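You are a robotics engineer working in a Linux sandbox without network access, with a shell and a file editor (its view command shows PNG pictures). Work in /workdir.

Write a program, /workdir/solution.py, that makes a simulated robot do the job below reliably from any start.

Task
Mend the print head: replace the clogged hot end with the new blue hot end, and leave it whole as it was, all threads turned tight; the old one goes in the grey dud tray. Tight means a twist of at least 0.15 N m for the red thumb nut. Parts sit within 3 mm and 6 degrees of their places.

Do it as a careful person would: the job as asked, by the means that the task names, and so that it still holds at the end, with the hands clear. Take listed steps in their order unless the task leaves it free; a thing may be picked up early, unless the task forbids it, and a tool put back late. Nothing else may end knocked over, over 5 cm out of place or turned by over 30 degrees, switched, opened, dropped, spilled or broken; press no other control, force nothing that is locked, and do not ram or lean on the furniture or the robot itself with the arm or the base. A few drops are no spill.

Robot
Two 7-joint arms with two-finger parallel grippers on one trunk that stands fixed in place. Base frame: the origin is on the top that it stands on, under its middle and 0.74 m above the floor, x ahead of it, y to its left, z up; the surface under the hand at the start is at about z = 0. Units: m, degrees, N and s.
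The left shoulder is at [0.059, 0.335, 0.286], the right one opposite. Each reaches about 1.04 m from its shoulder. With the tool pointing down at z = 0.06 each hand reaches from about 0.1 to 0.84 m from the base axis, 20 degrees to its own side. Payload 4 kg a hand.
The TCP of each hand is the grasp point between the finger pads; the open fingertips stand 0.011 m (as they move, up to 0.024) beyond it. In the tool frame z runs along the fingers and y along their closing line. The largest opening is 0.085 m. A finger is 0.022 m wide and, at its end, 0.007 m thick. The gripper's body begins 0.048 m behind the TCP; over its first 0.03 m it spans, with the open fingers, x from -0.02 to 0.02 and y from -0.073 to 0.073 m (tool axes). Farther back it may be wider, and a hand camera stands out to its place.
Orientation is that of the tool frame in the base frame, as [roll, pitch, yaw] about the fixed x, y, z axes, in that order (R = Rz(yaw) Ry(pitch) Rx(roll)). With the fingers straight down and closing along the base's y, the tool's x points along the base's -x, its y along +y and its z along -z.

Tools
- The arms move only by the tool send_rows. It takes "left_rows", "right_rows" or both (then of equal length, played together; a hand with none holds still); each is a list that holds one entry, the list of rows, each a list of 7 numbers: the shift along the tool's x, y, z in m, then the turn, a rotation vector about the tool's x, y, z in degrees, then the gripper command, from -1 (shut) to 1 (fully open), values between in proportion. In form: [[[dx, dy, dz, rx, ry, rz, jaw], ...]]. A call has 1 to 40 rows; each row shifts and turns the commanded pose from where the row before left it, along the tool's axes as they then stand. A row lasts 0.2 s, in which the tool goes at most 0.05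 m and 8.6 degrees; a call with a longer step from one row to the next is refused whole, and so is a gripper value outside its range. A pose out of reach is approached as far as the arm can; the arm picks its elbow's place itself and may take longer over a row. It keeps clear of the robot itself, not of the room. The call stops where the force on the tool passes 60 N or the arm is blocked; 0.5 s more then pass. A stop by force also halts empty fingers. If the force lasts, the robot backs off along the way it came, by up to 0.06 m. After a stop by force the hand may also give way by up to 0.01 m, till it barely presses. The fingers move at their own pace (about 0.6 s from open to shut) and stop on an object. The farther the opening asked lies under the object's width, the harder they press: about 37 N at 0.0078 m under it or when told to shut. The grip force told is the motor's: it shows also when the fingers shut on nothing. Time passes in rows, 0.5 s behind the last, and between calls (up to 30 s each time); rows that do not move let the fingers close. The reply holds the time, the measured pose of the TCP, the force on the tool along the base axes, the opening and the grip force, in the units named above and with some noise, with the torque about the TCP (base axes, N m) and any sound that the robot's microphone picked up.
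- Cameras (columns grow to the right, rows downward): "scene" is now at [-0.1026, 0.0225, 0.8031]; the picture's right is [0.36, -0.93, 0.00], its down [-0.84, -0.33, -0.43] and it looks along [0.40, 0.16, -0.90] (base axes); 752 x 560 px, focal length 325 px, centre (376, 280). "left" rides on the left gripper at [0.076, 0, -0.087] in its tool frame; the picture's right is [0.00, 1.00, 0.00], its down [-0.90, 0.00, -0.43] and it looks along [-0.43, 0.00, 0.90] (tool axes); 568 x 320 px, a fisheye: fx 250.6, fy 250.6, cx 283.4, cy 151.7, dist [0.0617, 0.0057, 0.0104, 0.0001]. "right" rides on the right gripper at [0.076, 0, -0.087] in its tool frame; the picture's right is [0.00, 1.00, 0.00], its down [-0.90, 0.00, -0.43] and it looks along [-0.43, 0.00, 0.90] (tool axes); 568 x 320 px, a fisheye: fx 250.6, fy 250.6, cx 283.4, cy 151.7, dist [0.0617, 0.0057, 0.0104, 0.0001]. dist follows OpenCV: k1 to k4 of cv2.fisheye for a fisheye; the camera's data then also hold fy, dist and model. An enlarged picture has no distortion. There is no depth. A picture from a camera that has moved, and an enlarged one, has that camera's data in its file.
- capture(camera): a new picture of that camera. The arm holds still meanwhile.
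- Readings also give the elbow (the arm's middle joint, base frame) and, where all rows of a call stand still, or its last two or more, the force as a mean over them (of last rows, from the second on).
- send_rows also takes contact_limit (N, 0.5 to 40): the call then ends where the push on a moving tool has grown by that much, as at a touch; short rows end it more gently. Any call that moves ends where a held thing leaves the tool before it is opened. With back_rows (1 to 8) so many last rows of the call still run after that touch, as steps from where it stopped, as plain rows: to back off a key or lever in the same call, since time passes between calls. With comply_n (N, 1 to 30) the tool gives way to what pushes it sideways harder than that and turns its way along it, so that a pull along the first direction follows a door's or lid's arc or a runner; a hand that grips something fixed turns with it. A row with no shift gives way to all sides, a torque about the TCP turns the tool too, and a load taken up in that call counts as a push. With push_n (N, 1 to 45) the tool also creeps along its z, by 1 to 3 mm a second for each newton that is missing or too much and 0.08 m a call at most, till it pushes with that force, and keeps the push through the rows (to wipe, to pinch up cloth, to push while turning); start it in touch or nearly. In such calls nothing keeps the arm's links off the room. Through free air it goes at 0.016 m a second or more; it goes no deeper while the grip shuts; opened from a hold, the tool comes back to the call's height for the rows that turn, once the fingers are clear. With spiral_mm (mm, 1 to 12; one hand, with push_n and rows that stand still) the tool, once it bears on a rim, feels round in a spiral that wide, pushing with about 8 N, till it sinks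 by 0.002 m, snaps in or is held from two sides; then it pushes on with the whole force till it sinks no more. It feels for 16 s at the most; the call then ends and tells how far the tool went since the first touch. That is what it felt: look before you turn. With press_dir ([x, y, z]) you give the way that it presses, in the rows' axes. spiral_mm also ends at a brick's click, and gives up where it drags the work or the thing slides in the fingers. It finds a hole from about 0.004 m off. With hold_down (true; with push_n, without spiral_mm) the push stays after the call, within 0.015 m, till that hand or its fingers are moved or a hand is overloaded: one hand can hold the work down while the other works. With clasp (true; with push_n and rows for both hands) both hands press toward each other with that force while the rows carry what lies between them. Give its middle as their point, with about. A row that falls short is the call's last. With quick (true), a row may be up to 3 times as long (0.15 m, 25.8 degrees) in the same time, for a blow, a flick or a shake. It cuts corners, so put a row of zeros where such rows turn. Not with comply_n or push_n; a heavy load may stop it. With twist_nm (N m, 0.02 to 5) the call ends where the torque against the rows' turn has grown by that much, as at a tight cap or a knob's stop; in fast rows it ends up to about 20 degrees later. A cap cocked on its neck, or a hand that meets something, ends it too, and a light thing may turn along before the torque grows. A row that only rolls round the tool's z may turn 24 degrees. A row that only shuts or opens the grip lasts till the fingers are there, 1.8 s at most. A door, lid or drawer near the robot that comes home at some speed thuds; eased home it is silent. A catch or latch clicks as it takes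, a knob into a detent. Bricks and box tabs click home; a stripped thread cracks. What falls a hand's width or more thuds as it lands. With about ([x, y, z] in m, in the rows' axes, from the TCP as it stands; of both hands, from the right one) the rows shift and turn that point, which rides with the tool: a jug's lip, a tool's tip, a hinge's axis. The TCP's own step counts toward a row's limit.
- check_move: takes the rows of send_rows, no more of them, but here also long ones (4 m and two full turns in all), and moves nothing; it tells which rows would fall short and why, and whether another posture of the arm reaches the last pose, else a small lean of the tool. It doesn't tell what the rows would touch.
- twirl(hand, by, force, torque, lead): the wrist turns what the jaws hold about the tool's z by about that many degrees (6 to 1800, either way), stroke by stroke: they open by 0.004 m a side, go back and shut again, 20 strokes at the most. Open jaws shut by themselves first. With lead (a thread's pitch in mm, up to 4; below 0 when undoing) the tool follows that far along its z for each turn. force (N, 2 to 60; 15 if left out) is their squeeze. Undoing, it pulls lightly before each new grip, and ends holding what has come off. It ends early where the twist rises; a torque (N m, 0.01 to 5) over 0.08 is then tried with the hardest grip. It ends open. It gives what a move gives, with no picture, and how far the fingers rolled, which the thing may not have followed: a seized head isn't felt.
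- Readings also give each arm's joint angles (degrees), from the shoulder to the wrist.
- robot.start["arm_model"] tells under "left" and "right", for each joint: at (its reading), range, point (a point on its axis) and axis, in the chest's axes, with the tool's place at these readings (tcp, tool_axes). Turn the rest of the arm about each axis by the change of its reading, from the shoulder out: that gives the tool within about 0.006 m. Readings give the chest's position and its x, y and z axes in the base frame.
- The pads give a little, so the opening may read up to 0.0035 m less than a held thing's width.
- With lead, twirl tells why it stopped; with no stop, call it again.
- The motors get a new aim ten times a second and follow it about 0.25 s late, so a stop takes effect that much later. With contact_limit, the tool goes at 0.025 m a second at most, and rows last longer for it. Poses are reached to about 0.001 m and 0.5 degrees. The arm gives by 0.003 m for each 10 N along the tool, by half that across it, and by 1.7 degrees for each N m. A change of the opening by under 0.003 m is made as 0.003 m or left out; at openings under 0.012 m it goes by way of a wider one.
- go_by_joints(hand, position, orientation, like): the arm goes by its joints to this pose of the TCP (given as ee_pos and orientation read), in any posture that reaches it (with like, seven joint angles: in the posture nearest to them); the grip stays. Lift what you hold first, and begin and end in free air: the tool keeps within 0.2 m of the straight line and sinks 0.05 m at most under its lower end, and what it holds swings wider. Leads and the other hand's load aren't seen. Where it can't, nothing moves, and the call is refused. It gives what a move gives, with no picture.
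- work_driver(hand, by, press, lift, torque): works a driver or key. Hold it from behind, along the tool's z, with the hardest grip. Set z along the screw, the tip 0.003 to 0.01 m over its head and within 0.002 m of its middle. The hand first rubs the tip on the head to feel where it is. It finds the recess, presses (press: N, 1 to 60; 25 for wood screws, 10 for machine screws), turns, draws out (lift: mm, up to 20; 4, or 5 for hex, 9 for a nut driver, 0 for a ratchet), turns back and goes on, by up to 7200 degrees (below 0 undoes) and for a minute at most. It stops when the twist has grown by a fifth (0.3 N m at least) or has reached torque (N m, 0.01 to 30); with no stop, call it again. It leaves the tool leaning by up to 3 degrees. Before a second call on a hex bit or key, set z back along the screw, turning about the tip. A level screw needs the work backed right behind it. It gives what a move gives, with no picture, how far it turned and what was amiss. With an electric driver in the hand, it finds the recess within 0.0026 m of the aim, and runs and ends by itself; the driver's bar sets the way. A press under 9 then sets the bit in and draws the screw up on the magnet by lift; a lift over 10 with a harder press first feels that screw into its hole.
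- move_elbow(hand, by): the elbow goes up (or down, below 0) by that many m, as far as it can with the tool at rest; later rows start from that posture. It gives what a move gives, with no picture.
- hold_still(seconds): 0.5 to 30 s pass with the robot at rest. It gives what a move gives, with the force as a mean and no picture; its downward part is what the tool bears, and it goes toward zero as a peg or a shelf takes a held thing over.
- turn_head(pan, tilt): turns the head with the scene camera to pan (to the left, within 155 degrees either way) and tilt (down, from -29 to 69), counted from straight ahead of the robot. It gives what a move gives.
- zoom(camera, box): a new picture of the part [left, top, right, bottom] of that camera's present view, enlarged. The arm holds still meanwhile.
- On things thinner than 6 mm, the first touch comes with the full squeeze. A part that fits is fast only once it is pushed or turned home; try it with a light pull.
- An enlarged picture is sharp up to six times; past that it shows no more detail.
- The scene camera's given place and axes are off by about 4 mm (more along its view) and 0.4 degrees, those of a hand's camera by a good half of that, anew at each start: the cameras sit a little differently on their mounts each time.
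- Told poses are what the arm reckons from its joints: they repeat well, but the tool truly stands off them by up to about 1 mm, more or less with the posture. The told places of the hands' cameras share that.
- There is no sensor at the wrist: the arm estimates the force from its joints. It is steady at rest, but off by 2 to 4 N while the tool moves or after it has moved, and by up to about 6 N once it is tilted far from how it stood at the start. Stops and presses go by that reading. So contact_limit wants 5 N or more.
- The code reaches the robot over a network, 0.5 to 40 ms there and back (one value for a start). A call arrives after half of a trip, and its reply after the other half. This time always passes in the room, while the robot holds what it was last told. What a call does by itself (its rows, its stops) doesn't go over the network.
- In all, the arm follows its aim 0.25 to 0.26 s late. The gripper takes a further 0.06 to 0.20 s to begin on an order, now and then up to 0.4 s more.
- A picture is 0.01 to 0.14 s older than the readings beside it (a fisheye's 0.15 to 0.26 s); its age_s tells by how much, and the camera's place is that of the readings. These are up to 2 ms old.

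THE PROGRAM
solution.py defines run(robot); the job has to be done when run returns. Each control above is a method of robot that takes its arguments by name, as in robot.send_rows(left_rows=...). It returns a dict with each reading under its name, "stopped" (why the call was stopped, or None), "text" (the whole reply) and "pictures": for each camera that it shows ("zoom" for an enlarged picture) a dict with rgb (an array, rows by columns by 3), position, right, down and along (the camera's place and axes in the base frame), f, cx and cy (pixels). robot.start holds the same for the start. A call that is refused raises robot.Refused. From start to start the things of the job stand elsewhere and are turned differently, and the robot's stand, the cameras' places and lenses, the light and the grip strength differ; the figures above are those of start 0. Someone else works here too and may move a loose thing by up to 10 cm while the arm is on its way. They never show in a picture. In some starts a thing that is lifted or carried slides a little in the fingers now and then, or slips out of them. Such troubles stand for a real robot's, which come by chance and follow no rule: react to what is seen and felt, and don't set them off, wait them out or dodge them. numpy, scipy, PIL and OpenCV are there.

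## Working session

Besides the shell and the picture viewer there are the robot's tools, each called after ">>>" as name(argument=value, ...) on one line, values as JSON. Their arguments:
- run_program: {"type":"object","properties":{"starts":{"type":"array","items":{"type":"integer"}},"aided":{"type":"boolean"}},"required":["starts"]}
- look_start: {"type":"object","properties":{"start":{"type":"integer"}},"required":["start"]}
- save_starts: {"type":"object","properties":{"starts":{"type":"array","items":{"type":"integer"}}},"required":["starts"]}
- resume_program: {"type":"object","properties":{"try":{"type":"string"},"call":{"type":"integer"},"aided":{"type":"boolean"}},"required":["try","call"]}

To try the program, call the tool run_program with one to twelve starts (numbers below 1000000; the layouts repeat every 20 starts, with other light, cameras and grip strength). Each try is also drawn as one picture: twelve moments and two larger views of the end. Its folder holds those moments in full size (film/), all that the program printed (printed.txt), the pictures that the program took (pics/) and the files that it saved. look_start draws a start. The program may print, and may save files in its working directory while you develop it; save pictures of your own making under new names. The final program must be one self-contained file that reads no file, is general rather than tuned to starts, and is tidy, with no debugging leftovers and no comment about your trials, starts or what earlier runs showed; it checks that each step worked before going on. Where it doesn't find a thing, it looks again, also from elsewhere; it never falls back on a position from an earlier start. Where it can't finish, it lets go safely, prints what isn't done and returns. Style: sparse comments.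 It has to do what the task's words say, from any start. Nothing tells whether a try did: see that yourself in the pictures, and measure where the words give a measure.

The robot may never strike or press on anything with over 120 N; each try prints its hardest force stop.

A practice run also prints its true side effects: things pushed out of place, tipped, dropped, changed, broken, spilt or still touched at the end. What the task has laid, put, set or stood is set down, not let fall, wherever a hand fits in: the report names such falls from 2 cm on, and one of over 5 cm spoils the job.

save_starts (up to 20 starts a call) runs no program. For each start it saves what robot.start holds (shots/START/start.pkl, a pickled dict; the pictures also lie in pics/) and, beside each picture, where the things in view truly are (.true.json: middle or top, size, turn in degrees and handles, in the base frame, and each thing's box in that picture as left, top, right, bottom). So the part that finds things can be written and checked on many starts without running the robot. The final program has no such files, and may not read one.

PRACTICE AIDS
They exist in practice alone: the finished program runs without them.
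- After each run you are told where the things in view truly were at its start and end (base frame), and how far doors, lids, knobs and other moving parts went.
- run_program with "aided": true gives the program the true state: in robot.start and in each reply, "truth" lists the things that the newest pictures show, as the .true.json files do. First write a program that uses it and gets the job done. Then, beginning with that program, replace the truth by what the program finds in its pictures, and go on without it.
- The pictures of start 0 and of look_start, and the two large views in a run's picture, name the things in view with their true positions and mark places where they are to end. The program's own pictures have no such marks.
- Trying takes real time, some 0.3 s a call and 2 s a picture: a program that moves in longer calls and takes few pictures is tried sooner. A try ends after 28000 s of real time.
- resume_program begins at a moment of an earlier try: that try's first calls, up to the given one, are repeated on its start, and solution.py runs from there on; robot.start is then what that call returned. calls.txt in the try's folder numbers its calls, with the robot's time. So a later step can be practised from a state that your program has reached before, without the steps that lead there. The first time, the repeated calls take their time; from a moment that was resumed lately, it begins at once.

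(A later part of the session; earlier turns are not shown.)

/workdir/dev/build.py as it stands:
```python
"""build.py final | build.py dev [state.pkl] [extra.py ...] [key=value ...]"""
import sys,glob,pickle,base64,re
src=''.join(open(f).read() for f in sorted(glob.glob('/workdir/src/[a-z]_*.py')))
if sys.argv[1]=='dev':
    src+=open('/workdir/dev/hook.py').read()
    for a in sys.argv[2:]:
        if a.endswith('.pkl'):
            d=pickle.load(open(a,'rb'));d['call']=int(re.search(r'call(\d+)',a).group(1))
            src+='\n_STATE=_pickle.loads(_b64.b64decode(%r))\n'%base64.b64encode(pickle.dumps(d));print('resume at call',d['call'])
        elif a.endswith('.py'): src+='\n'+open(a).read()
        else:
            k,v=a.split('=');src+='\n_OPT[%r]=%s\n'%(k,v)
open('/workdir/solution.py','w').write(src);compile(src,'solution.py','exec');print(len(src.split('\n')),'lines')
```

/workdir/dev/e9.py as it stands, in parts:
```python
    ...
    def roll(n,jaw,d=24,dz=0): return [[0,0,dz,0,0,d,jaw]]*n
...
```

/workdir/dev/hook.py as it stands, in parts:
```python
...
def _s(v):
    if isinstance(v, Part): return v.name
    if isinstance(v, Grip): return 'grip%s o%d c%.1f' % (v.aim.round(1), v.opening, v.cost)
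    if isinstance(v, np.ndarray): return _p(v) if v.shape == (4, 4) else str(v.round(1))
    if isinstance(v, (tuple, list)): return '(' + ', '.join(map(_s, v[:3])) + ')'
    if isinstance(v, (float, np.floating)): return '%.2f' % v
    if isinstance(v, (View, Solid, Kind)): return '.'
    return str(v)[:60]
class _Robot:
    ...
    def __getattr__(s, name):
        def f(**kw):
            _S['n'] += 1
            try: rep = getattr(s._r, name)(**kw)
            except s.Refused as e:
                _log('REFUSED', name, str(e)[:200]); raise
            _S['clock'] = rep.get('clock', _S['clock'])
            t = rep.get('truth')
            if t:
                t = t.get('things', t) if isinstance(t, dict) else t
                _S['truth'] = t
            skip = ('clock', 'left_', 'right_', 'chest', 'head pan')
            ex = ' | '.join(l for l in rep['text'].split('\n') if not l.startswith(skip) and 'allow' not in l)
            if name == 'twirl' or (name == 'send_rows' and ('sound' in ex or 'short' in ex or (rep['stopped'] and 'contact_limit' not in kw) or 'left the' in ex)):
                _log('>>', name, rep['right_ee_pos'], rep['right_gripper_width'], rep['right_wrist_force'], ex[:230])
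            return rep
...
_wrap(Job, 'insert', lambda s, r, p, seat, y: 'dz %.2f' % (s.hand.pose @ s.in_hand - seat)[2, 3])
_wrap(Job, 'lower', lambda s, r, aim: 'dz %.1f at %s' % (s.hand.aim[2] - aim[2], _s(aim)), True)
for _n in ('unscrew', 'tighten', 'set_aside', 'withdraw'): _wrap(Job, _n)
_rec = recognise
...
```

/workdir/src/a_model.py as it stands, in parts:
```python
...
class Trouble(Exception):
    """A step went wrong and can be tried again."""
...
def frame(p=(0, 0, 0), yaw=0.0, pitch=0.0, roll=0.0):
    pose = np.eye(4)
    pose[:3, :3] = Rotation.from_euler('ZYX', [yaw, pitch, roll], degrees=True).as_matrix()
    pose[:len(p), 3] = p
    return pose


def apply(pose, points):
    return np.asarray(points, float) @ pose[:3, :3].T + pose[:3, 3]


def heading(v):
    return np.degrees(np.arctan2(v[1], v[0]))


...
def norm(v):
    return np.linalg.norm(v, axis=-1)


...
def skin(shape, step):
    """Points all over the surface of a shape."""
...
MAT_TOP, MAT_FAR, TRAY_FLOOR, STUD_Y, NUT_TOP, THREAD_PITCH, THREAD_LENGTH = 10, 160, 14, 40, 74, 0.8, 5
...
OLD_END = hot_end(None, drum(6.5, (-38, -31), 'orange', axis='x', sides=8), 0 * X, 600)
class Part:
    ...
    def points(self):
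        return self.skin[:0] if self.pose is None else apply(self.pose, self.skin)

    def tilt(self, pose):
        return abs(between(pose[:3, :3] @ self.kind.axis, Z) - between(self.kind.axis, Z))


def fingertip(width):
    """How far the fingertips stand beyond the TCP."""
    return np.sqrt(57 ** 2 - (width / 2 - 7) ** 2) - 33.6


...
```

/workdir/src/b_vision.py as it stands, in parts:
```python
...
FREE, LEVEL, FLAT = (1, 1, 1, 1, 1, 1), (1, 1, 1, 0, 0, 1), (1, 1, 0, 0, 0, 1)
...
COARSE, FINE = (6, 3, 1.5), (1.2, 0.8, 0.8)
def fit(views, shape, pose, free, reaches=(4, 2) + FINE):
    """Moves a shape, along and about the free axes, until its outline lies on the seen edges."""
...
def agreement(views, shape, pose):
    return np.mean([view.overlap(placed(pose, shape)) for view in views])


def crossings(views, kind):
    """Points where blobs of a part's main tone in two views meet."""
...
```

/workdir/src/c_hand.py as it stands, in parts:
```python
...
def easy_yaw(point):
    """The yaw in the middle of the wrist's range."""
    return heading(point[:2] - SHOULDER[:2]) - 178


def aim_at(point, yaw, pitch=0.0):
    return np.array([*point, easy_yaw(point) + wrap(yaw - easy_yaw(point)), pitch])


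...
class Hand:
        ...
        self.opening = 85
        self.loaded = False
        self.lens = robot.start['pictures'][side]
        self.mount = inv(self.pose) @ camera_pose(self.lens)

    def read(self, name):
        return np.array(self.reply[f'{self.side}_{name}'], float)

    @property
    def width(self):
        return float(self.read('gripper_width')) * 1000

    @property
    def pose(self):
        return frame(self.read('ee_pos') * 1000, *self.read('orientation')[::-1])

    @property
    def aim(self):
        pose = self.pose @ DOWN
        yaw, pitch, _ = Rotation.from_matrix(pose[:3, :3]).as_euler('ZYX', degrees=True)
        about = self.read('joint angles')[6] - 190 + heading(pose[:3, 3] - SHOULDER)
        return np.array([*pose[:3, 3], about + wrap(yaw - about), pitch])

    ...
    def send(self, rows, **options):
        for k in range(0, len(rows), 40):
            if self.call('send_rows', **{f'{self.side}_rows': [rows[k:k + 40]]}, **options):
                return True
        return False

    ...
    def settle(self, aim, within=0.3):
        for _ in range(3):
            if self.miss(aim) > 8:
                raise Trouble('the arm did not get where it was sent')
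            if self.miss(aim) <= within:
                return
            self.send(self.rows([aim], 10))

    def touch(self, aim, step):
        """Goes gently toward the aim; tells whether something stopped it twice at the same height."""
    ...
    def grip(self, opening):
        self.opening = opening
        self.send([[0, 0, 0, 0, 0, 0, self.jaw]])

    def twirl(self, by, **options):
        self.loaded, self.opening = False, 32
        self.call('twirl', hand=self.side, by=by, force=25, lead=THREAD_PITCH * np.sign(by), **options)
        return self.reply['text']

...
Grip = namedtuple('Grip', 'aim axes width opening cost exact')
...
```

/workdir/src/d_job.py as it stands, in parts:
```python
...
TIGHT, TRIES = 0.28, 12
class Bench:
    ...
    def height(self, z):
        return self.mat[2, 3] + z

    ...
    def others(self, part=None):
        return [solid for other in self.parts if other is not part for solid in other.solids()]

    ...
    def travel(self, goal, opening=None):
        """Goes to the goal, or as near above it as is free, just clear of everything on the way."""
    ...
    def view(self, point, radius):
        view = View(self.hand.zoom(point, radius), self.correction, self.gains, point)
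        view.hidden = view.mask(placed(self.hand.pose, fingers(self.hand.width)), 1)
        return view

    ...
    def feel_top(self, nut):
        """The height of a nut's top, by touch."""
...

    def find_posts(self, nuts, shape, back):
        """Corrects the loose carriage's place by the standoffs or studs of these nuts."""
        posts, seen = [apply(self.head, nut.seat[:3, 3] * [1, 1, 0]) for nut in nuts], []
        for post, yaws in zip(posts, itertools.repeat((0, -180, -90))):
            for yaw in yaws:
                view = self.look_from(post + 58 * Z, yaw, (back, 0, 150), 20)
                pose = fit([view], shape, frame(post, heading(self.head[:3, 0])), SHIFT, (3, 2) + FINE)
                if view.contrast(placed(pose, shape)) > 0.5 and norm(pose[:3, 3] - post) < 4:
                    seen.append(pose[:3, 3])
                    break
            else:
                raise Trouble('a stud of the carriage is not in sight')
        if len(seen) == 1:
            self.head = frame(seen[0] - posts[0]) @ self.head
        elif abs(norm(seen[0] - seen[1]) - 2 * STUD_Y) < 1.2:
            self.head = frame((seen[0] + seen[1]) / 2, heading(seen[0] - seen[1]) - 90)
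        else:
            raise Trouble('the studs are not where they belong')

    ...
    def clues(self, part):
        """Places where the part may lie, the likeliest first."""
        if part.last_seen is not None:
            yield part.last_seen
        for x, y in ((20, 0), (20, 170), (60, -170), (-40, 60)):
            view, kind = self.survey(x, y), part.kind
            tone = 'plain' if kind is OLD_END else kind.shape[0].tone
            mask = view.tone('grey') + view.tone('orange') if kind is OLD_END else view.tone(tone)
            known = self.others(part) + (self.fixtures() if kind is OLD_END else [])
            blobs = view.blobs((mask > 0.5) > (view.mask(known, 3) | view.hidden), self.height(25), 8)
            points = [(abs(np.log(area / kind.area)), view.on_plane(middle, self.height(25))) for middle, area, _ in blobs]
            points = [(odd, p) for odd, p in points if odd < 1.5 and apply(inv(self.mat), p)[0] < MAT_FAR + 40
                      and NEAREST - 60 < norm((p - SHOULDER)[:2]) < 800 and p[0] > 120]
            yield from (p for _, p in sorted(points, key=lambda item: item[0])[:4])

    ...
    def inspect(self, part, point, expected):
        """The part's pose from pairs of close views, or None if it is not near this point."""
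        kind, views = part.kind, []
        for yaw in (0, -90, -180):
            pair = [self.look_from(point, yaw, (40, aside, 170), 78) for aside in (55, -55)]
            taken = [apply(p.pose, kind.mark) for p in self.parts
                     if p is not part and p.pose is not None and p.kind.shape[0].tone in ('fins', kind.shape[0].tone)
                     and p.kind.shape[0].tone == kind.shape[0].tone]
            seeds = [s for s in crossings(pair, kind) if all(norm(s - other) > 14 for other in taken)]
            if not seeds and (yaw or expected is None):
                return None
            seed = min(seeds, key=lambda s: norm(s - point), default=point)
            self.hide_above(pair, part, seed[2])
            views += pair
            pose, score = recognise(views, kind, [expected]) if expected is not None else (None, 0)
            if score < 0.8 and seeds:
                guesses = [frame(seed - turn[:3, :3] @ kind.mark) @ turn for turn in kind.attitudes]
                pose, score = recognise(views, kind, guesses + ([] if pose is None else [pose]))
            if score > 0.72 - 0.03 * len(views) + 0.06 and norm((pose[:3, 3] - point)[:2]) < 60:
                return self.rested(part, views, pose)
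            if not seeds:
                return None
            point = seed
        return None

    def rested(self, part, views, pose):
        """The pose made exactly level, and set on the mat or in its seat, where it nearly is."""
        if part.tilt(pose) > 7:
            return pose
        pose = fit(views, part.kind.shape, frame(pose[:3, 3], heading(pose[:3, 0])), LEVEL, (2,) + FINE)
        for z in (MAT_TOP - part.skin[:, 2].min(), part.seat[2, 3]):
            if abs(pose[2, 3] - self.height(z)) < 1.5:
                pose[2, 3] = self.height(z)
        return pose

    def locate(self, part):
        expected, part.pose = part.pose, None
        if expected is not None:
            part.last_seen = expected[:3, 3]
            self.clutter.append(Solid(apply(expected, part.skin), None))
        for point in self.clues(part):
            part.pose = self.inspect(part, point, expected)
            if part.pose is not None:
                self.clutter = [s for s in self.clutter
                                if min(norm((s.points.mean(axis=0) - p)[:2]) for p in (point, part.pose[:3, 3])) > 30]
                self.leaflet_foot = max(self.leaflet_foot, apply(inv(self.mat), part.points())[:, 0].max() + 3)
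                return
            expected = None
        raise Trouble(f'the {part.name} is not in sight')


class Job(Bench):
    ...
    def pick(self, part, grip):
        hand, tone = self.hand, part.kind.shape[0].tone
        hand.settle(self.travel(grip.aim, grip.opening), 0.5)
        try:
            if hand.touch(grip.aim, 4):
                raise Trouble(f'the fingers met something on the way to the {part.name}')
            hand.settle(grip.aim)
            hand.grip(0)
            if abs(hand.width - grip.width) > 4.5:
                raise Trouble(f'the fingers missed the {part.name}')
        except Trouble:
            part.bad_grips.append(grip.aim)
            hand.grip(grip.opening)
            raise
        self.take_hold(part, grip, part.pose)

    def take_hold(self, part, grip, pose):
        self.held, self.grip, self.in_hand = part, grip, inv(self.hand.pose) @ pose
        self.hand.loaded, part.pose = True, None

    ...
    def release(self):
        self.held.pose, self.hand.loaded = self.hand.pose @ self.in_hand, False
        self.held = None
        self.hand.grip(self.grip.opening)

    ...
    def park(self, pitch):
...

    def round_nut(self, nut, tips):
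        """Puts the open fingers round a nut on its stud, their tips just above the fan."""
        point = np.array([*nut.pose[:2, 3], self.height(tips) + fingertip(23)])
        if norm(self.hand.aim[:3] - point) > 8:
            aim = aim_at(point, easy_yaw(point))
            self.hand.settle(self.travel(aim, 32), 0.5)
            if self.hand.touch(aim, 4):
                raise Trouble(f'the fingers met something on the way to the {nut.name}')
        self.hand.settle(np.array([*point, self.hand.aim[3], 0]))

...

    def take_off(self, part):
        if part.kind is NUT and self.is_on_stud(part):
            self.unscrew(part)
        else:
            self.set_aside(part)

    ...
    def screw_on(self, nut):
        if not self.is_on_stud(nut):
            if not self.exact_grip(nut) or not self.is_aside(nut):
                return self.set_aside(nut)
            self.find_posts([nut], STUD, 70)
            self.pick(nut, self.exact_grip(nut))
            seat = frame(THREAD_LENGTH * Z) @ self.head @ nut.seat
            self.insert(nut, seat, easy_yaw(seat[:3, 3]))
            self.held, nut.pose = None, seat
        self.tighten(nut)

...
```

View /workdir/v/a.png

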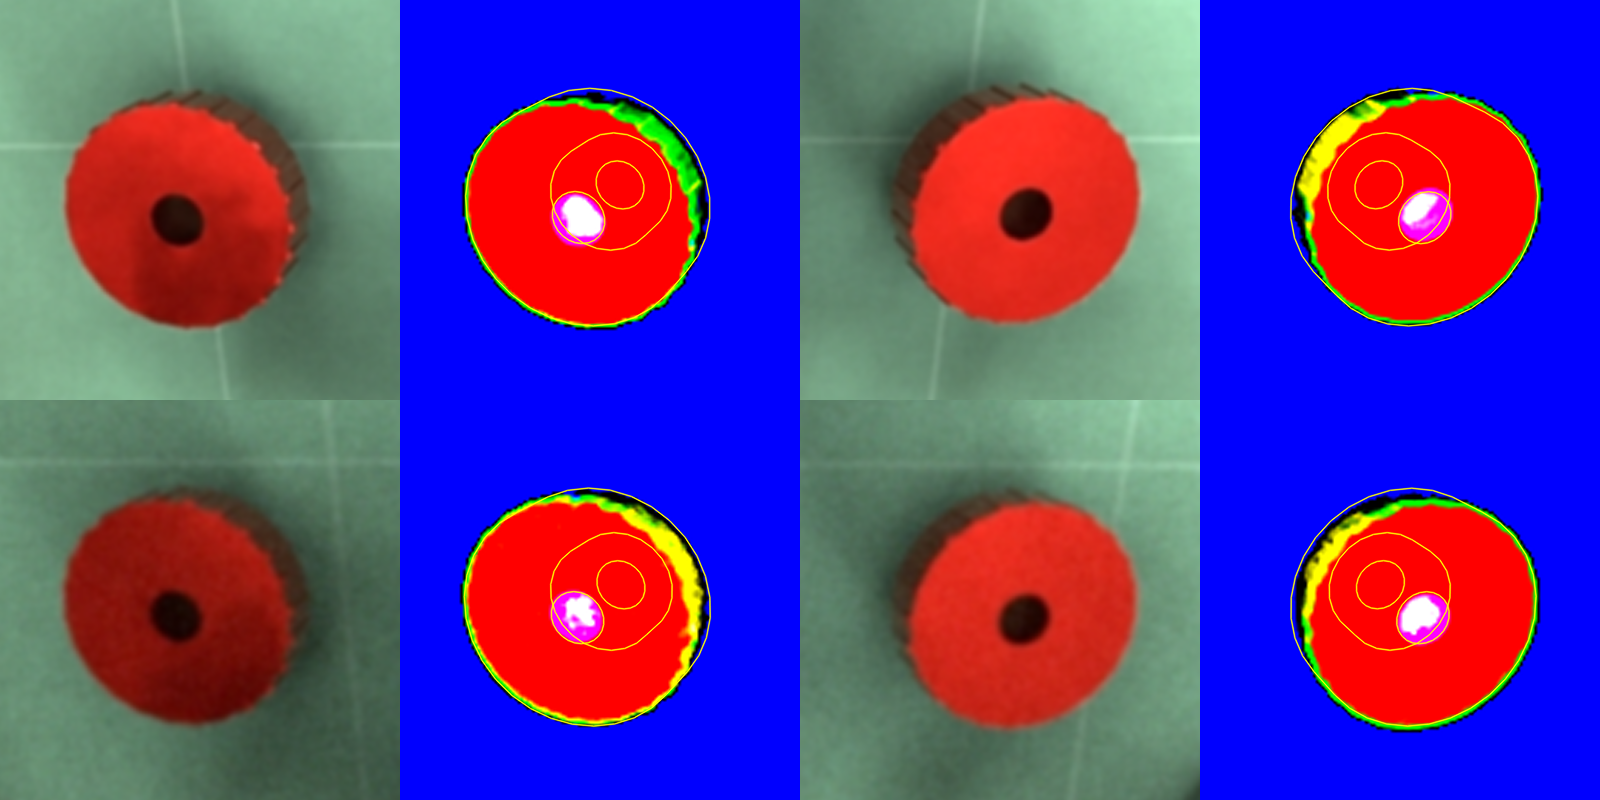

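```bash
cd /workdir; python - <<'EOF'
d=open('src/d_job.py').read()
old=d[d.index("    def rested"):d.index("    def locate")]
d=d.replace(old,'''    def rested(self, part, views, pose, score):
        """The pose made level, and set on the mat or in its seat, where the views allow it."""
        shape = part.kind.shape
        level = fit(views, shape, frame(pose[:3, 3], heading(pose[:3, 0])), LEVEL, (2,) + FINE)
        if part.tilt(pose) > 25 or agreement(views, shape, level) < score - 0.04:
            return pose
        for z in (MAT_TOP - part.skin[:, 2].min(), part.seat[2, 3]):
            if abs(level[2, 3] - self.height(z)) < 1.2:
                level[2, 3] = self.height(z)
        return level

''')
d=d.replace("return self.rested(part, views, pose)","return self.rested(part, views, pose, score)")
d=d.replace("if score < 0.8 and seeds:","if score < 0.78 and seeds:").replace("if score > 0.72 - 0.03 * len(views) + 0.06 and","if score > 0.76 - 0.03 * len(views) and")
d=d.replace('''            taken = [apply(p.pose, kind.mark) for p in self.parts
                     if p is not part and p.pose is not None and p.kind.shape[0].tone in ('fins', kind.shape[0].tone)
                     and p.kind.shape[0].tone == kind.shape[0].tone]
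            seeds = [s for s in crossings(pair, kind) if all(norm(s - other) > 14 for other in taken)]
''','''            seeds = [s for s in crossings(pair, kind) if all(norm(s - twin) > 14 for twin in twins)]
''')
d=d.replace('''        kind, views = part.kind, []
''','''        kind, views = part.kind, []
        twins = [s.points.mean(axis=0) for s in self.others(part) if s.tone == kind.shape[0].tone]
''')
old=d[d.index("    def round_nut"):d.index("    def take_off")]
d=d.replace(old,'''    def round_nut(self, nut):
        """Puts the open fingers round a nut on its stud, their tips just above the fan."""
        point = np.array([*nut.pose[:2, 3], self.height(69.3) + fingertip(23)])
        if norm(self.hand.aim[:3] - point) > 8:
            aim = aim_at(point, easy_yaw(point))
            self.hand.settle(self.travel(aim, 32), 0.5)
            if self.hand.touch(aim, 4):
                raise Trouble(f'the fingers met something on the way to the {nut.name}')
        self.hand.settle(np.array([*point, self.hand.aim[3], 0]), 0.6)

    def spin(self, nut, angle):
        """Runs a nut along the free part of its thread, in long strokes of the wrist."""
        hand, strokes = self.hand, int(abs(angle) / 320) + 1
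        self.round_nut(nut)
        for _ in range(strokes):
            hand.roll(hand.wrist - angle / strokes / 2)
            self.round_nut(nut)
            hand.grip(20 if angle > 0 else 17)
            if hand.width < 20.5:
                raise Trouble(f'the {nut.name} is not between the fingers')
            hand.roll(angle / strokes, THREAD_PITCH)
            hand.grip(32)
        hand.roll(hand.wrist)

    def turns_on(self, nut):
        """The angle by which a nut on its stud is short of its seat."""
        return (nut.pose[2, 3] - (self.head @ nut.seat)[2, 3]) / THREAD_PITCH * 360

    def unscrew(self, nut):
        self.spin(nut, min(self.turns_on(nut) - THREAD_LENGTH / THREAD_PITCH * 360 + 20, -90))
        for _ in range(5):
            self.round_nut(nut)
            if 'come off' in self.hand.twirl(-720):
                self.hand.grip(0)
                aim = self.hand.aim
                pose = frame([*aim[:2], aim[2] - fingertip(23) + 4])
                self.take_hold(nut, Grip(aim, None, 23, 39, 0, False), pose)
                return self.park(0)
        raise Trouble(f'the {nut.name} does not come off')

    def tighten(self, nut):
        if self.turns_on(nut) > 600:
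            self.spin(nut, self.turns_on(nut) - 360)
        stops = 0
        for _ in range(8):
            self.round_nut(nut)
            stops = stops + 1 if 'rose to the torque' in self.hand.twirl(720, torque=TIGHT) else 0
            if stops == 2:
                break
        else:
            raise Trouble(f'the {nut.name} does not turn tight')
        nut.pose[2, 3] = self.feel_top(nut) - 5
        if self.turns_on(nut) > 360:
            self.unscrew(nut)
            raise Trouble(f'the {nut.name} went tight before it was down')
        self.tight.append(nut)

''')
d=d.replace('''            self.held, nut.pose = None, seat
''','''            self.hand.roll(150, THREAD_PITCH)
            self.release()
            self.hand.grip(32)
''')
old=d[d.index("    def find_posts"):d.index("            for yaw in yaws:")]
d=d.replace(old+"            for yaw in yaws:",'''    def find_posts(self, nuts, shape, back):
        """Corrects the loose carriage's place by the standoffs or studs of these nuts."""
        posts, seen = [apply(self.head, nut.seat[:3, 3] * [1, 1, 0]) for nut in nuts], []
        for post in posts:
            for yaw in (0, -180, -90):''')
d=d.replace('''            tone = 'plain' if kind is OLD_END else kind.shape[0].tone
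            mask = view.tone('grey') + view.tone('orange') if kind is OLD_END else view.tone(tone)
''','''            mask = view.tone('grey') + view.tone('orange') if kind is OLD_END else view.tone(kind.shape[0].tone)
''')
d=d.replace("        hand, tone = self.hand, part.kind.shape[0].tone\n","        hand = self.hand\n")
open('src/d_job.py','w').write(d)
c=open('src/c_hand.py').read()
c=c.replace('''    def twirl(self''','''    def roll(self, angle, pitch=0.0):
        """Turns clockwise about the fingers, following a thread of this pitch."""
        count = int(abs(angle) / 13) + 1
        if self.send([[0, 0, float(angle / count / 360 * pitch / 1000), 0, 0, float(angle / count), self.jaw]] * count):
            raise Trouble('the wrist was stopped')

    def twirl(self''')
c=c.replace('''    @property
    def pose(self):''','''    @property
    def wrist(self):
        return self.read('joint angles')[6]

    @property
    def pose(self):''').replace("about = self.read('joint angles')[6] - 190","about = self.wrist - 190")
open('src/c_hand.py','w').write(c)
h=open('dev/hook.py').read()
h=h.replace("'dz %.1f at %s' % (s.hand.aim[2] - aim[2], _s(aim))","'%s at %s' % (_s(s.hand.aim - aim), _s(aim))").replace("('unscrew', 'tighten',","('unscrew', 'tighten', 'spin',")
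h=h.replace("ex[:230])","ex[:200].replace('the twist at the wrist ', ''))")
open('dev/hook.py','w').write(h)
EOF
python dev/build.py dev
```

```text
1321 lines
```

>>> run_program(starts=[0,3,7,10], aided=true)

```text
start 0: the program ran to its end; ended at 1020 s after 566 calls; force stops 0; side effects: none; picture: runs/017_start0/film.png
truly, at the start (base frame, m): new blue hot end middle [0.458, -0.082, 0.021], turned 158.0 degrees; orange fan shroud middle [0.319, 0.03, 0.054], turned -90.0 degrees; red thumb nut middle [0.33, 0.07, 0.065], turned -90.0 degrees; red thumb nut middle [0.33, -0.01, 0.065], turned -90.0 degrees; clogged hot end middle [0.326, 0.03, 0.041], turned -90.0 degrees; dud tray top [0.385, 0.205, 0.014], turned -90.0 degrees; print head carriage middle [0.346, 0.03, 0.044], turned -90.0 degrees; print head leaflet middle [0.611, 0.032, 0.133], turned -89.0 degrees; grey dud tray middle [0.385, 0.205, 0.023], turned -90.0 degrees; print head board middle [0.35, 0.03, 0.015], turned -90.0 degrees
truly, at the end (base frame, m): new blue hot end middle [0.326, 0.029, 0.041], turned -90.0 degrees; orange fan shroud middle [0.319, 0.029, 0.054], turned -90.0 degrees; red thumb nut middle [0.33, 0.069, 0.065], turned -77.0 degrees; red thumb nut middle [0.33, -0.011, 0.065], turned 99.0 degrees; clogged hot end middle [0.387, 0.206, 0.025], turned -179.0 degrees; dud tray top [0.385, 0.205, 0.014], turned -90.0 degrees; print head carriage middle [0.346, 0.029, 0.044], turned -90.0 degrees; print head board middle [0.35, 0.03, 0.015], turned -90.0 degrees; print head leaflet middle [0.611, 0.032, 0.133], turned -89.0 degrees; grey dud tray middle [0.385, 0.205, 0.023], turned -90.0 degrees
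Trying again: the new hot end has slid in the fingers
The print head is mended.

start 3: the program ran to its end; ended at 1011 s after 514 calls; force stops 0; side effects: none; picture: runs/017_start3/film.png
truly, at the start (base frame, m): new blue hot end middle [0.365, -0.226, 0.021], turned 47.0 degrees; orange fan shroud middle [0.319, -0.02, 0.054], turned -90.0 degrees; red thumb nut middle [0.33, 0.02, 0.065], turned -90.0 degrees; red thumb nut middle [0.33, -0.06, 0.065], turned -90.0 degrees; clogged hot end middle [0.326, -0.02, 0.041], turned -90.0 degrees; dud tray top [0.35, 0.111, 0.014], turned -30.0 degrees; print head leaflet middle [0.609, -0.068, 0.133], turned -91.0 degrees; grey dud tray middle [0.35, 0.111, 0.023], turned -30.0 degrees; print head carriage middle [0.346, -0.02, 0.044], turned -90.0 degrees; print head board middle [0.35, -0.02, 0.015], turned -90.0 degrees
truly, at the end (base frame, m): new blue hot end middle [0.326, -0.02, 0.041], turned -90.0 degrees; orange fan shroud middle [0.319, -0.019, 0.054], turned -90.0 degrees; red thumb nut middle [0.33, 0.02, 0.065], turned 87.0 degrees; red thumb nut middle [0.33, -0.06, 0.065], turned 140.0 degrees; clogged hot end middle [0.353, 0.112, 0.025], turned -121.0 degrees; dud tray top [0.35, 0.111, 0.014], turned -30.0 degrees; print head carriage middle [0.346, -0.02, 0.044], turned -91.0 degrees; print head board middle [0.35, -0.02, 0.015], turned -90.0 degrees; grey dud tray middle [0.35, 0.111, 0.023], turned -30.0 degrees; print head leaflet middle [0.609, -0.068, 0.133], turned -91.0 degrees
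Trying again: the new hot end has slid in the fingers
The print head is mended.

start 7: the program ran to its end; ended at 1228 s after 697 calls; force stops 0; side effects: none; picture: runs/017_start7/film.png
truly, at the start (base frame, m): new blue hot end middle [0.504, -0.19, 0.011], turned -72.0 degrees; orange fan shroud middle [0.319, -0.02, 0.054], turned -90.0 degrees; red thumb nut middle [0.33, 0.02, 0.065], turned -90.0 degrees; red thumb nut middle [0.33, -0.06, 0.065], turned -90.0 degrees; clogged hot end middle [0.326, -0.02, 0.041], turned -90.0 degrees; dud tray top [0.385, 0.155, 0.014], turned -90.0 degrees; grey dud tray middle [0.385, 0.155, 0.023], turned -90.0 degrees; print head carriage middle [0.346, -0.02, 0.044], turned -90.0 degrees; print head board middle [0.35, -0.02, 0.015], turned -90.0 degrees; print head leaflet middle [0.617, 0.004, 0.133], turned -90.0 degrees
truly, at the end (base frame, m): new blue hot end middle [0.326, -0.021, 0.041], turned 53.0 degrees; orange fan shroud middle [0.319, -0.02, 0.054], turned -90.0 degrees; red thumb nut middle [0.33, 0.02, 0.065], turned 80.0 degrees; red thumb nut middle [0.33, -0.06, 0.065], turned 88.0 degrees; clogged hot end middle [0.388, 0.155, 0.025], turned 180.0 degrees; dud tray top [0.385, 0.155, 0.014], turned -90.0 degrees; print head carriage middle [0.346, -0.02, 0.044], turned -90.0 degrees; print head board middle [0.35, -0.02, 0.015], turned -90.0 degrees; grey dud tray middle [0.385, 0.155, 0.023], turned -90.0 degrees; print head leaflet middle [0.617, 0.004, 0.133], turned -90.0 degrees
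Trying again: the fingers missed the new hot end
Trying again: the new hot end has slid in the fingers
Trying again: the fan shroud has slid in the fingers
Trying again: the fan shroud has slid in the fingers
The print head is mended.

start 10: the program ran to its end; ended at 1112 s after 608 calls; force stops 0; side effects: none; picture: runs/017_start10/film.png
truly, at the start (base frame, m): new blue hot end middle [0.406, -0.14, 0.021], turned 99.0 degrees; orange fan shroud middle [0.319, -0.02, 0.054], turned -90.0 degrees; red thumb nut middle [0.33, 0.02, 0.065], turned -90.0 degrees; red thumb nut middle [0.33, -0.06, 0.065], turned -90.0 degrees; clogged hot end middle [0.326, -0.02, 0.041], turned -90.0 degrees; dud tray top [0.385, 0.155, 0.014], turned -90.0 degrees; grey dud tray middle [0.385, 0.155, 0.023], turned -90.0 degrees; print head leaflet middle [0.613, -0.024, 0.133], turned -93.0 degrees; print head carriage middle [0.346, -0.02, 0.044], turned -90.0 degrees; print head board middle [0.35, -0.02, 0.015], turned -90.0 degrees
truly, at the end (base frame, m): new blue hot end middle [0.326, -0.02, 0.041], turned -90.0 degrees; orange fan shroud middle [0.319, -0.02, 0.054], turned -90.0 degrees; red thumb nut middle [0.33, 0.02, 0.065], turned 76.0 degrees; red thumb nut middle [0.33, -0.06, 0.065], turned 138.0 degrees; clogged hot end middle [0.385, 0.154, 0.025], turned 179.0 degrees; dud tray top [0.385, 0.155, 0.014], turned -90.0 degrees; print head carriage middle [0.346, -0.02, 0.044], turned -90.0 degrees; print head board middle [0.35, -0.02, 0.015], turned -90.0 degrees; print head leaflet middle [0.613, -0.024, 0.133], turned -93.0 degrees; grey dud tray middle [0.385, 0.155, 0.023], turned -90.0 degrees
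Trying again: it slipped out of the fingers
Trying again: the new hot end has slid in the fingers
Trying again: the left nut has slid in the fingers
The print head is mended.
```

```bash
cd /workdir; python dev/build.py final; cut -c1-175 runs/017_start0/log.txt | tail -n +7
```

```text
1197 lines
  26    41  #### step 1 real 80
  34    49    =inspect [330.3  69.   69.9] ['1:0.87', 'z70.6 p-0 r-4'] 
  34    49   =locate left nut 330.3 68.9 69.9 ypr 2.2 0.0 0.0 err [ 0.3 -1.1  1.4] Tyaw 0.0 Ttilt 0 
  34    49  unscrew left nut
  34    49   spin left nut -2230.00
  86   173   >> twirl [0.3304, 0.0693, 0.0988] 0.0224 [1.6, -0.7, -0.4] fingers rolled: -180.0 | strokes: 2 | stopped: it has come off its thread and is still held
  93   187    =lower [-1.1 -0.1 -0.6  0.1  0.2] at [305.1 130.   42.2 -99.2   0. ] 
 101   197    =inspect [304.  129.9  22.5] ['1:0.81', 'z23.2 p8 r10'] 
 101   197   =locate left nut 304.5 129.0 22.9 ypr 179.0 0.0 0.0 err [ 0.5 -1.   0.4] Tyaw 60.0 Ttilt 0 
 101   197  #### step 2 real 405
 108   203    =inspect [330.5 -11.   69.9] ['1:0.87', 'z69.9 p1 r3'] 
 108   203   =locate right nut 330.7 -11.2 69.9 ypr 3.0 0.0 0.0 err [ 0.7 -0.2  1.4] Tyaw 0.0 Ttilt 0 
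 108   203  unscrew right nut
 108   203   spin right nut -2230.00
 153   323   >> twirl [0.3306, -0.0107, 0.1] 0.024 [0.9, -2.0, -1.1] fingers rolled: -190.0 | strokes: 2 | stopped: it has come off its thread and is still held
 161   342    =lower [ 0.8 -0.1 -0.2 -0.1  0.1] at [ 330.   -75.    42.1 -272.5    0. ] 
 170   359    =inspect [330.8 -75.1  22.8] ['1:0.81', 'z23.4 p-10 r11'] 
 170   359   =locate right nut 331.4 -76.8 22.9 ypr 0.2 0.0 0.0 err [ 0.4 -0.8  0.4] Tyaw -136.0 Ttilt 0 
 170   359  #### step 3 real 784
 176   366    =inspect [330.4  29.   57.9] ['1:0.87', 'z57.4 p-1 r-0'] 
 176   366   =locate fan shroud 331.1 28.1 57.9 ypr 0.5 0.0 0.0 err [ 0.1 -1.   0.9] Tyaw 0.0 Ttilt 0 
 176   366  set_aside fan shroud
 177   366   pick fan shroud grip[ 331.1   28.1   83.2 -179.5    0. ] o46 c-6.2
 186   380    =pick w 30.0 
 192   390    =lower [ 0.1 -0.4  0.4  0.   0. ] at [ 290.7 -139.7   53.2 -179.3    0. ] 
 201   403    =inspect [ 290.9 -140.4   27.4] ['1:0.89', 'z26.5 p0 r-0'] 
 201   403   =locate fan shroud 291.2 -141.1 26.9 ypr 0.8 0.0 0.0 err [ 0.2 -1.2  0.9] Tyaw 1.0 Ttilt 0 
 201   403  #### step 4 real 867
 209   413    =inspect [330.4  29.   41.9] ['1:0.77', 'z42.5 p-1 r-5', '61:0.80', 'z37.7 p9 r-2'] 
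 209   413   =locate clogged hot end 331.8 28.3 41.9 ypr -0.7 0.0 0.0 err [-0.2 -0.7  0.9] Tyaw 0.0 Ttilt 0 
 214   419   =survey tray 386.0 205.8 0.9 ypr 0.2 0.0 0.0 clutter [[459.0, -81.0]] 
 214   419  pick clogged hot end grip[311.8  28.5  63.7  -0.7   0. ] o38 c-9.9
 221   429   =pick w 21.9 
 228   441   =lower [ 0.6 -0.2  0.  -0.3  0. ] at [385.9 220.9  48.4 -89.8   0. ] 
 235   449    =inspect [386.7 200.6  26.2] ['1:0.72', 'z29.2 p-11 r-13', '61:0.72', 'z28.5 p-9 r-16'] 
 235   449   =locate clogged hot end 387.7 199.5 24.0 ypr -90.0 0.0 0.0 err [ 0.7 -1.5 -1. ] Tyaw -89.0 Ttilt 0 
 235   449  #### step 5 real 968
 239   455    =survey tray 386.0 205.5 0.9 ypr 0.2 0.0 0.0 clutter [[459.0, -81.0]] 
 245   461    =inspect [465.8 -64.   25.9] ['60:0.87', 'z22.0 p-1 r-0'] 
 245   461   =locate new hot end 457.8 -86.1 21.9 ypr -111.1 0.0 0.0 err [1.4 0.1 0.9] Tyaw -112.0 Ttilt 0 
 245   461  set_aside new hot end
 246   461   pick new hot end grip[ 463.9  -70.2   43.7 -111.1    0. ] o38 c-7.3
 253   473    =pick w 21.9 
 259   481    =lower [-0.6 -0.  -0.2  0.   0. ] at [ 444.4  -57.1   44.2 -111.4    0. ] 
 266   490    =inspect [438.  -73.5  21.8] ['1:0.88', 'z22.6 p-1 r-0'] 
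 266   490   =locate new hot end 438.1 -73.6 21.9 ypr -111.8 0.0 0.0 err [ 0.8 -0.4  0.9] Tyaw -112.0 Ttilt 0 
 270   495   post [330.94  68.61  54.91] c0.73
 273   498   post [331.48 -11.73  54.91] c0.74
 273   498   =find_posts rel 0.8 -0.5 0.0 ypr 0.2 0.0 0.0 
 279   504    =inspect [438.1 -73.6  21.9] ['1:0.88', 'z22.3 p-1 r0'] 
 279   504   =locate new hot end 438.0 -73.5 21.9 ypr -111.8 0.0 0.0 err [ 0.7 -0.3  0.9] Tyaw -112.0 Ttilt 0 
 279   504  pick new hot end grip[ 445.4  -54.9   43.7 -111.8    0. ] o38 c-10.3
 285   513   =pick w 21.9 
 285   513  insert new hot end 331.2 28.4 41.9 ypr 0.4 0.0 0.0 None
 287   514    =look_at_held 0.50 inhand 20.3 1.1 -20.9 ypr 0.0 -0.2 0.2 err [ 1.  -0.8  0.9] Tyaw -112.0 Ttilt 0 c1.00 
 291   520    =look_at_held 1.57 inhand 20.1 -0.7 -22.2 ypr 0.0 -0.2 0.1 err [-0.1 -1.   0.1] Tyaw 0.0 Ttilt 0 c1.00 
 291   520   !! insert the new hot end has slid in the fingers
 296   528   =lower [-0.5 -0.7 -1.3 -0.   0.1] at [379.4 -84.3  44.2   0.3   0. ] 
 303   535    =inspect [398.6 -84.8  20.7] ['1:0.90', 'z22.3 p-1 r-1'] 
 303   535   =locate new hot end 398.4 -85.8 21.9 ypr 0.2 0.0 0.0 err [-1.1 -0.8  0.9] Tyaw 0.0 Ttilt 0 
 306   539   post [330.88  68.45  54.91] c0.74
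 309   542   post [331.33 -11.73  54.91] c0.74
 309   542   =find_posts rel 0.7 -0.6 0.0 ypr 0.2 0.0 0.0 
 315   548    =inspect [398.4 -85.8  21.9] ['1:0.89', 'z23.1 p-2 r-1'] 
 315   548   =locate new hot end 398.4 -85.9 21.9 ypr 0.1 0.0 0.0 err [-1.1 -0.9  0.9] Tyaw 0.0 Ttilt 0 
 315   548  pick new hot end grip[378.4 -85.9  43.7   0.1   0. ] o38 c-9.8
 324   556   =pick w 21.9 
 324   556  insert new hot end 331.1 28.4 41.9 ypr 0.3 0.0 0.0 None
 326   557    =look_at_held 1.54 inhand 20.6 -0.8 -21.6 ypr 0.7 -0.2 -0.3 err [-1.  -1.4  0.9] Tyaw 0.0 Ttilt 0 c1.00 
 330   562    =look_at_held 0.54 inhand 20.9 -0.8 -21.8 ypr 0.7 -0.2 -0.3 err [-0.6 -1.   0.5] Tyaw 1.0 Ttilt 0 c1.00 
 336   571   =insert dz -0.19 
 344   579    =inspect [331.6  28.9  41.7] ['1:0.86', 'z42.5 p-2 r-1'] 
 344   579   =locate new hot end 331.6 28.7 41.9 ypr 0.7 0.0 0.0 err [-0.9 -1.4  0.9] Tyaw 0.0 Ttilt 0 
 344   579  #### step 6 real 1246
 350   585    =inspect [ 291.2 -141.1   26.9] ['1:0.89', 'z26.6 p0 r-0'] 
 350   585   =locate fan shroud 291.1 -141.3 26.9 ypr 0.8 0.0 0.0 err [ 0.1 -1.4  0.9] Tyaw 1.0 Ttilt 0 
 353   590   post [331.03  68.34  54.91] c0.86
 356   593   post [331.15 -11.97  54.91] c0.79
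 356   593   =find_posts rel 0.7 -0.8 0.0 ypr -0.1 0.0 0.0 
 362   599    =inspect [ 291.1 -141.3   26.9] ['1:0.89', 'z26.4 p-0 r-0'] 
 362   599   =locate fan shroud 291.2 -141.0 26.9 ypr 0.8 0.0 0.0 err [ 0.2 -1.2  0.9] Tyaw 1.0 Ttilt 0 
 362   599  pick fan shroud grip[ 291.2 -141.    52.2  -89.2    0. ] o46 c-10.3
 371   610   =pick w 30.0 
 371   610  insert fan shroud 331.1 28.2 57.9 ypr 0.1 0.0 0.0 None
 373   610    =look_at_held 1.07 inhand -0.2 0.6 -25.5 ypr 90.3 0.1 0.2 err [ 0.2 -1.4  0.9] Tyaw 1.0 Ttilt 0 c0.74 
 377   616    =look_at_held 0.45 inhand -0.1 0.6 -26.2 ypr 90.3 0.2 0.0 err [ 0.6 -0.9  0.5] Tyaw 0.0 Ttilt 1 c0.67 
 386   626   =insert dz -0.80 
 394   637    =inspect [331.2  28.4  57.1] ['1:0.90', 'z57.5 p-1 r-0'] 
 394   637   =locate fan shroud 331.1 28.6 57.9 ypr -0.1 0.0 0.0 err [ 0.1 -1.3  0.9] Tyaw 0.0 Ttilt 0 
 394   637  #### step 7 real 1371
 400   644    =inspect [304.5 129.   22.9] ['1:0.82', 'z23.4 p6 r5'] 
 400   644   =locate left nut 304.6 128.9 22.9 ypr 176.3 0.0 0.0 err [ 0.6 -1.1  0.4] Tyaw 60.0 Ttilt 0 
 404   647   post [330.38  68.41  64.91] c0.98
 404   647   =find_posts rel 0.0 -0.5 0.0 ypr -0.1 0.0 0.0 
 404   647  pick left nut grip[ 304.6  128.9   41.6 -120.     0. ] o39 c-10.5
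 413   658   =pick w 24.0 
 413   658  insert left nut 330.4 68.4 74.9 ypr 0.1 0.0 0.0 -121.93
 415   659    =look_at_held 1.11 inhand 0.2 1.4 -18.9 ypr -63.7 0.4 0.1 err [ 0.5 -0.7  0.4] Tyaw 60.0 Ttilt 0 c1.00 
 419   663    =look_at_held 0.75 inhand -0.1 1.2 -18.7 ypr -63.7 0.4 -0.0 err [ 0.2 -1.2  1.2] Tyaw 58.0 Ttilt 1 c1.00 
 428   672   =insert dz 0.10 
 431   678  tighten left nut
 431   678   spin left nut 2116.13
 473   791   >> twirl [0.3291, 0.07, 0.0933] 0.0343 [0.0, -1.6, -0.2] fingers rolled: 2.0 | strokes: 2 | stopped: rose to the torque asked for
 474   803   >> twirl [0.3292, 0.0701, 0.0937] 0.0343 [1.5, 0.8, -0.4] fingers rolled: 2.0 | strokes: 2 | stopped: rose to the torque asked for
 479   813    =feel_top 75.01 
 487   822    =inspect [328.8  69.8  70. ] ['1:0.87', 'z69.8 p3 r-2'] 
 487   822   =locate left nut 330.5 68.4 69.9 ypr 24.8 0.0 0.0 err [ 0.5 -0.6  1.4] Tyaw 13.0 Ttilt 0 
 487   822  #### step 8 real 1765
 493   827    =inspect [331.4 -76.8  22.9] ['1:0.84', 'z23.0 p-8 r1'] 
 493   827   =locate right nut 331.2 -76.6 22.9 ypr -1.3 0.0 0.0 err [ 0.2 -0.6  0.4] Tyaw -136.0 Ttilt 0 
 496   831   post [330.42 -11.5   64.91] c1.00
 496   831   =find_posts rel -0.1 -0.5 0.0 ypr -0.1 0.0 0.0 
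 496   831  pick right nut grip[ 331.2  -76.6   41.6 -135.     0. ] o39 c-10.5
 502   841   =pick w 24.0 
 502   841  insert right nut 330.4 -11.5 74.9 ypr 0.1 0.0 0.0 -128.00
 504   842    =look_at_held 2.07 inhand 0.5 1.6 -19.3 ypr 133.9 0.1 -0.0 err [ 0.7 -1.1  0.4] Tyaw -136.0 Ttilt 1 c0.95 
 508   846    =look_at_held 0.81 inhand 1.1 1.6 -19.9 ypr 134.0 0.1 -0.0 err [-0.2 -1.9  0.7] Tyaw -129.0 Ttilt 1 c1.00 
 517   854   =insert dz -0.90 
 520   859  tighten right nut
 520   859   spin right nut 1302.94
 548   980   >> twirl [0.3292, -0.0099, 0.0921] 0.0343 [1.3, -0.3, -0.7] fingers rolled: 685.0 | strokes: 6 | stopped: rose to the torque asked for
 550   993   >> twirl [0.3294, -0.0099, 0.0937] 0.0343 [1.6, 0.5, -1.1] fingers rolled: 2.0 | strokes: 2 | stopped: rose to the torque asked for
 555  1005    =feel_top 74.91 
 564  1016    =inspect [328.6  -9.2  69.9] ['1:0.86', 'z70.4 p5 r-3'] 
 564  1016   =locate right nut 329.8 -11.5 69.9 ypr -142.0 0.0 0.0 err [-0.2 -0.5  1.4] Tyaw -171.0 Ttilt 0 
 564  1016  withdraw 
 566  1020  end real 2153
```

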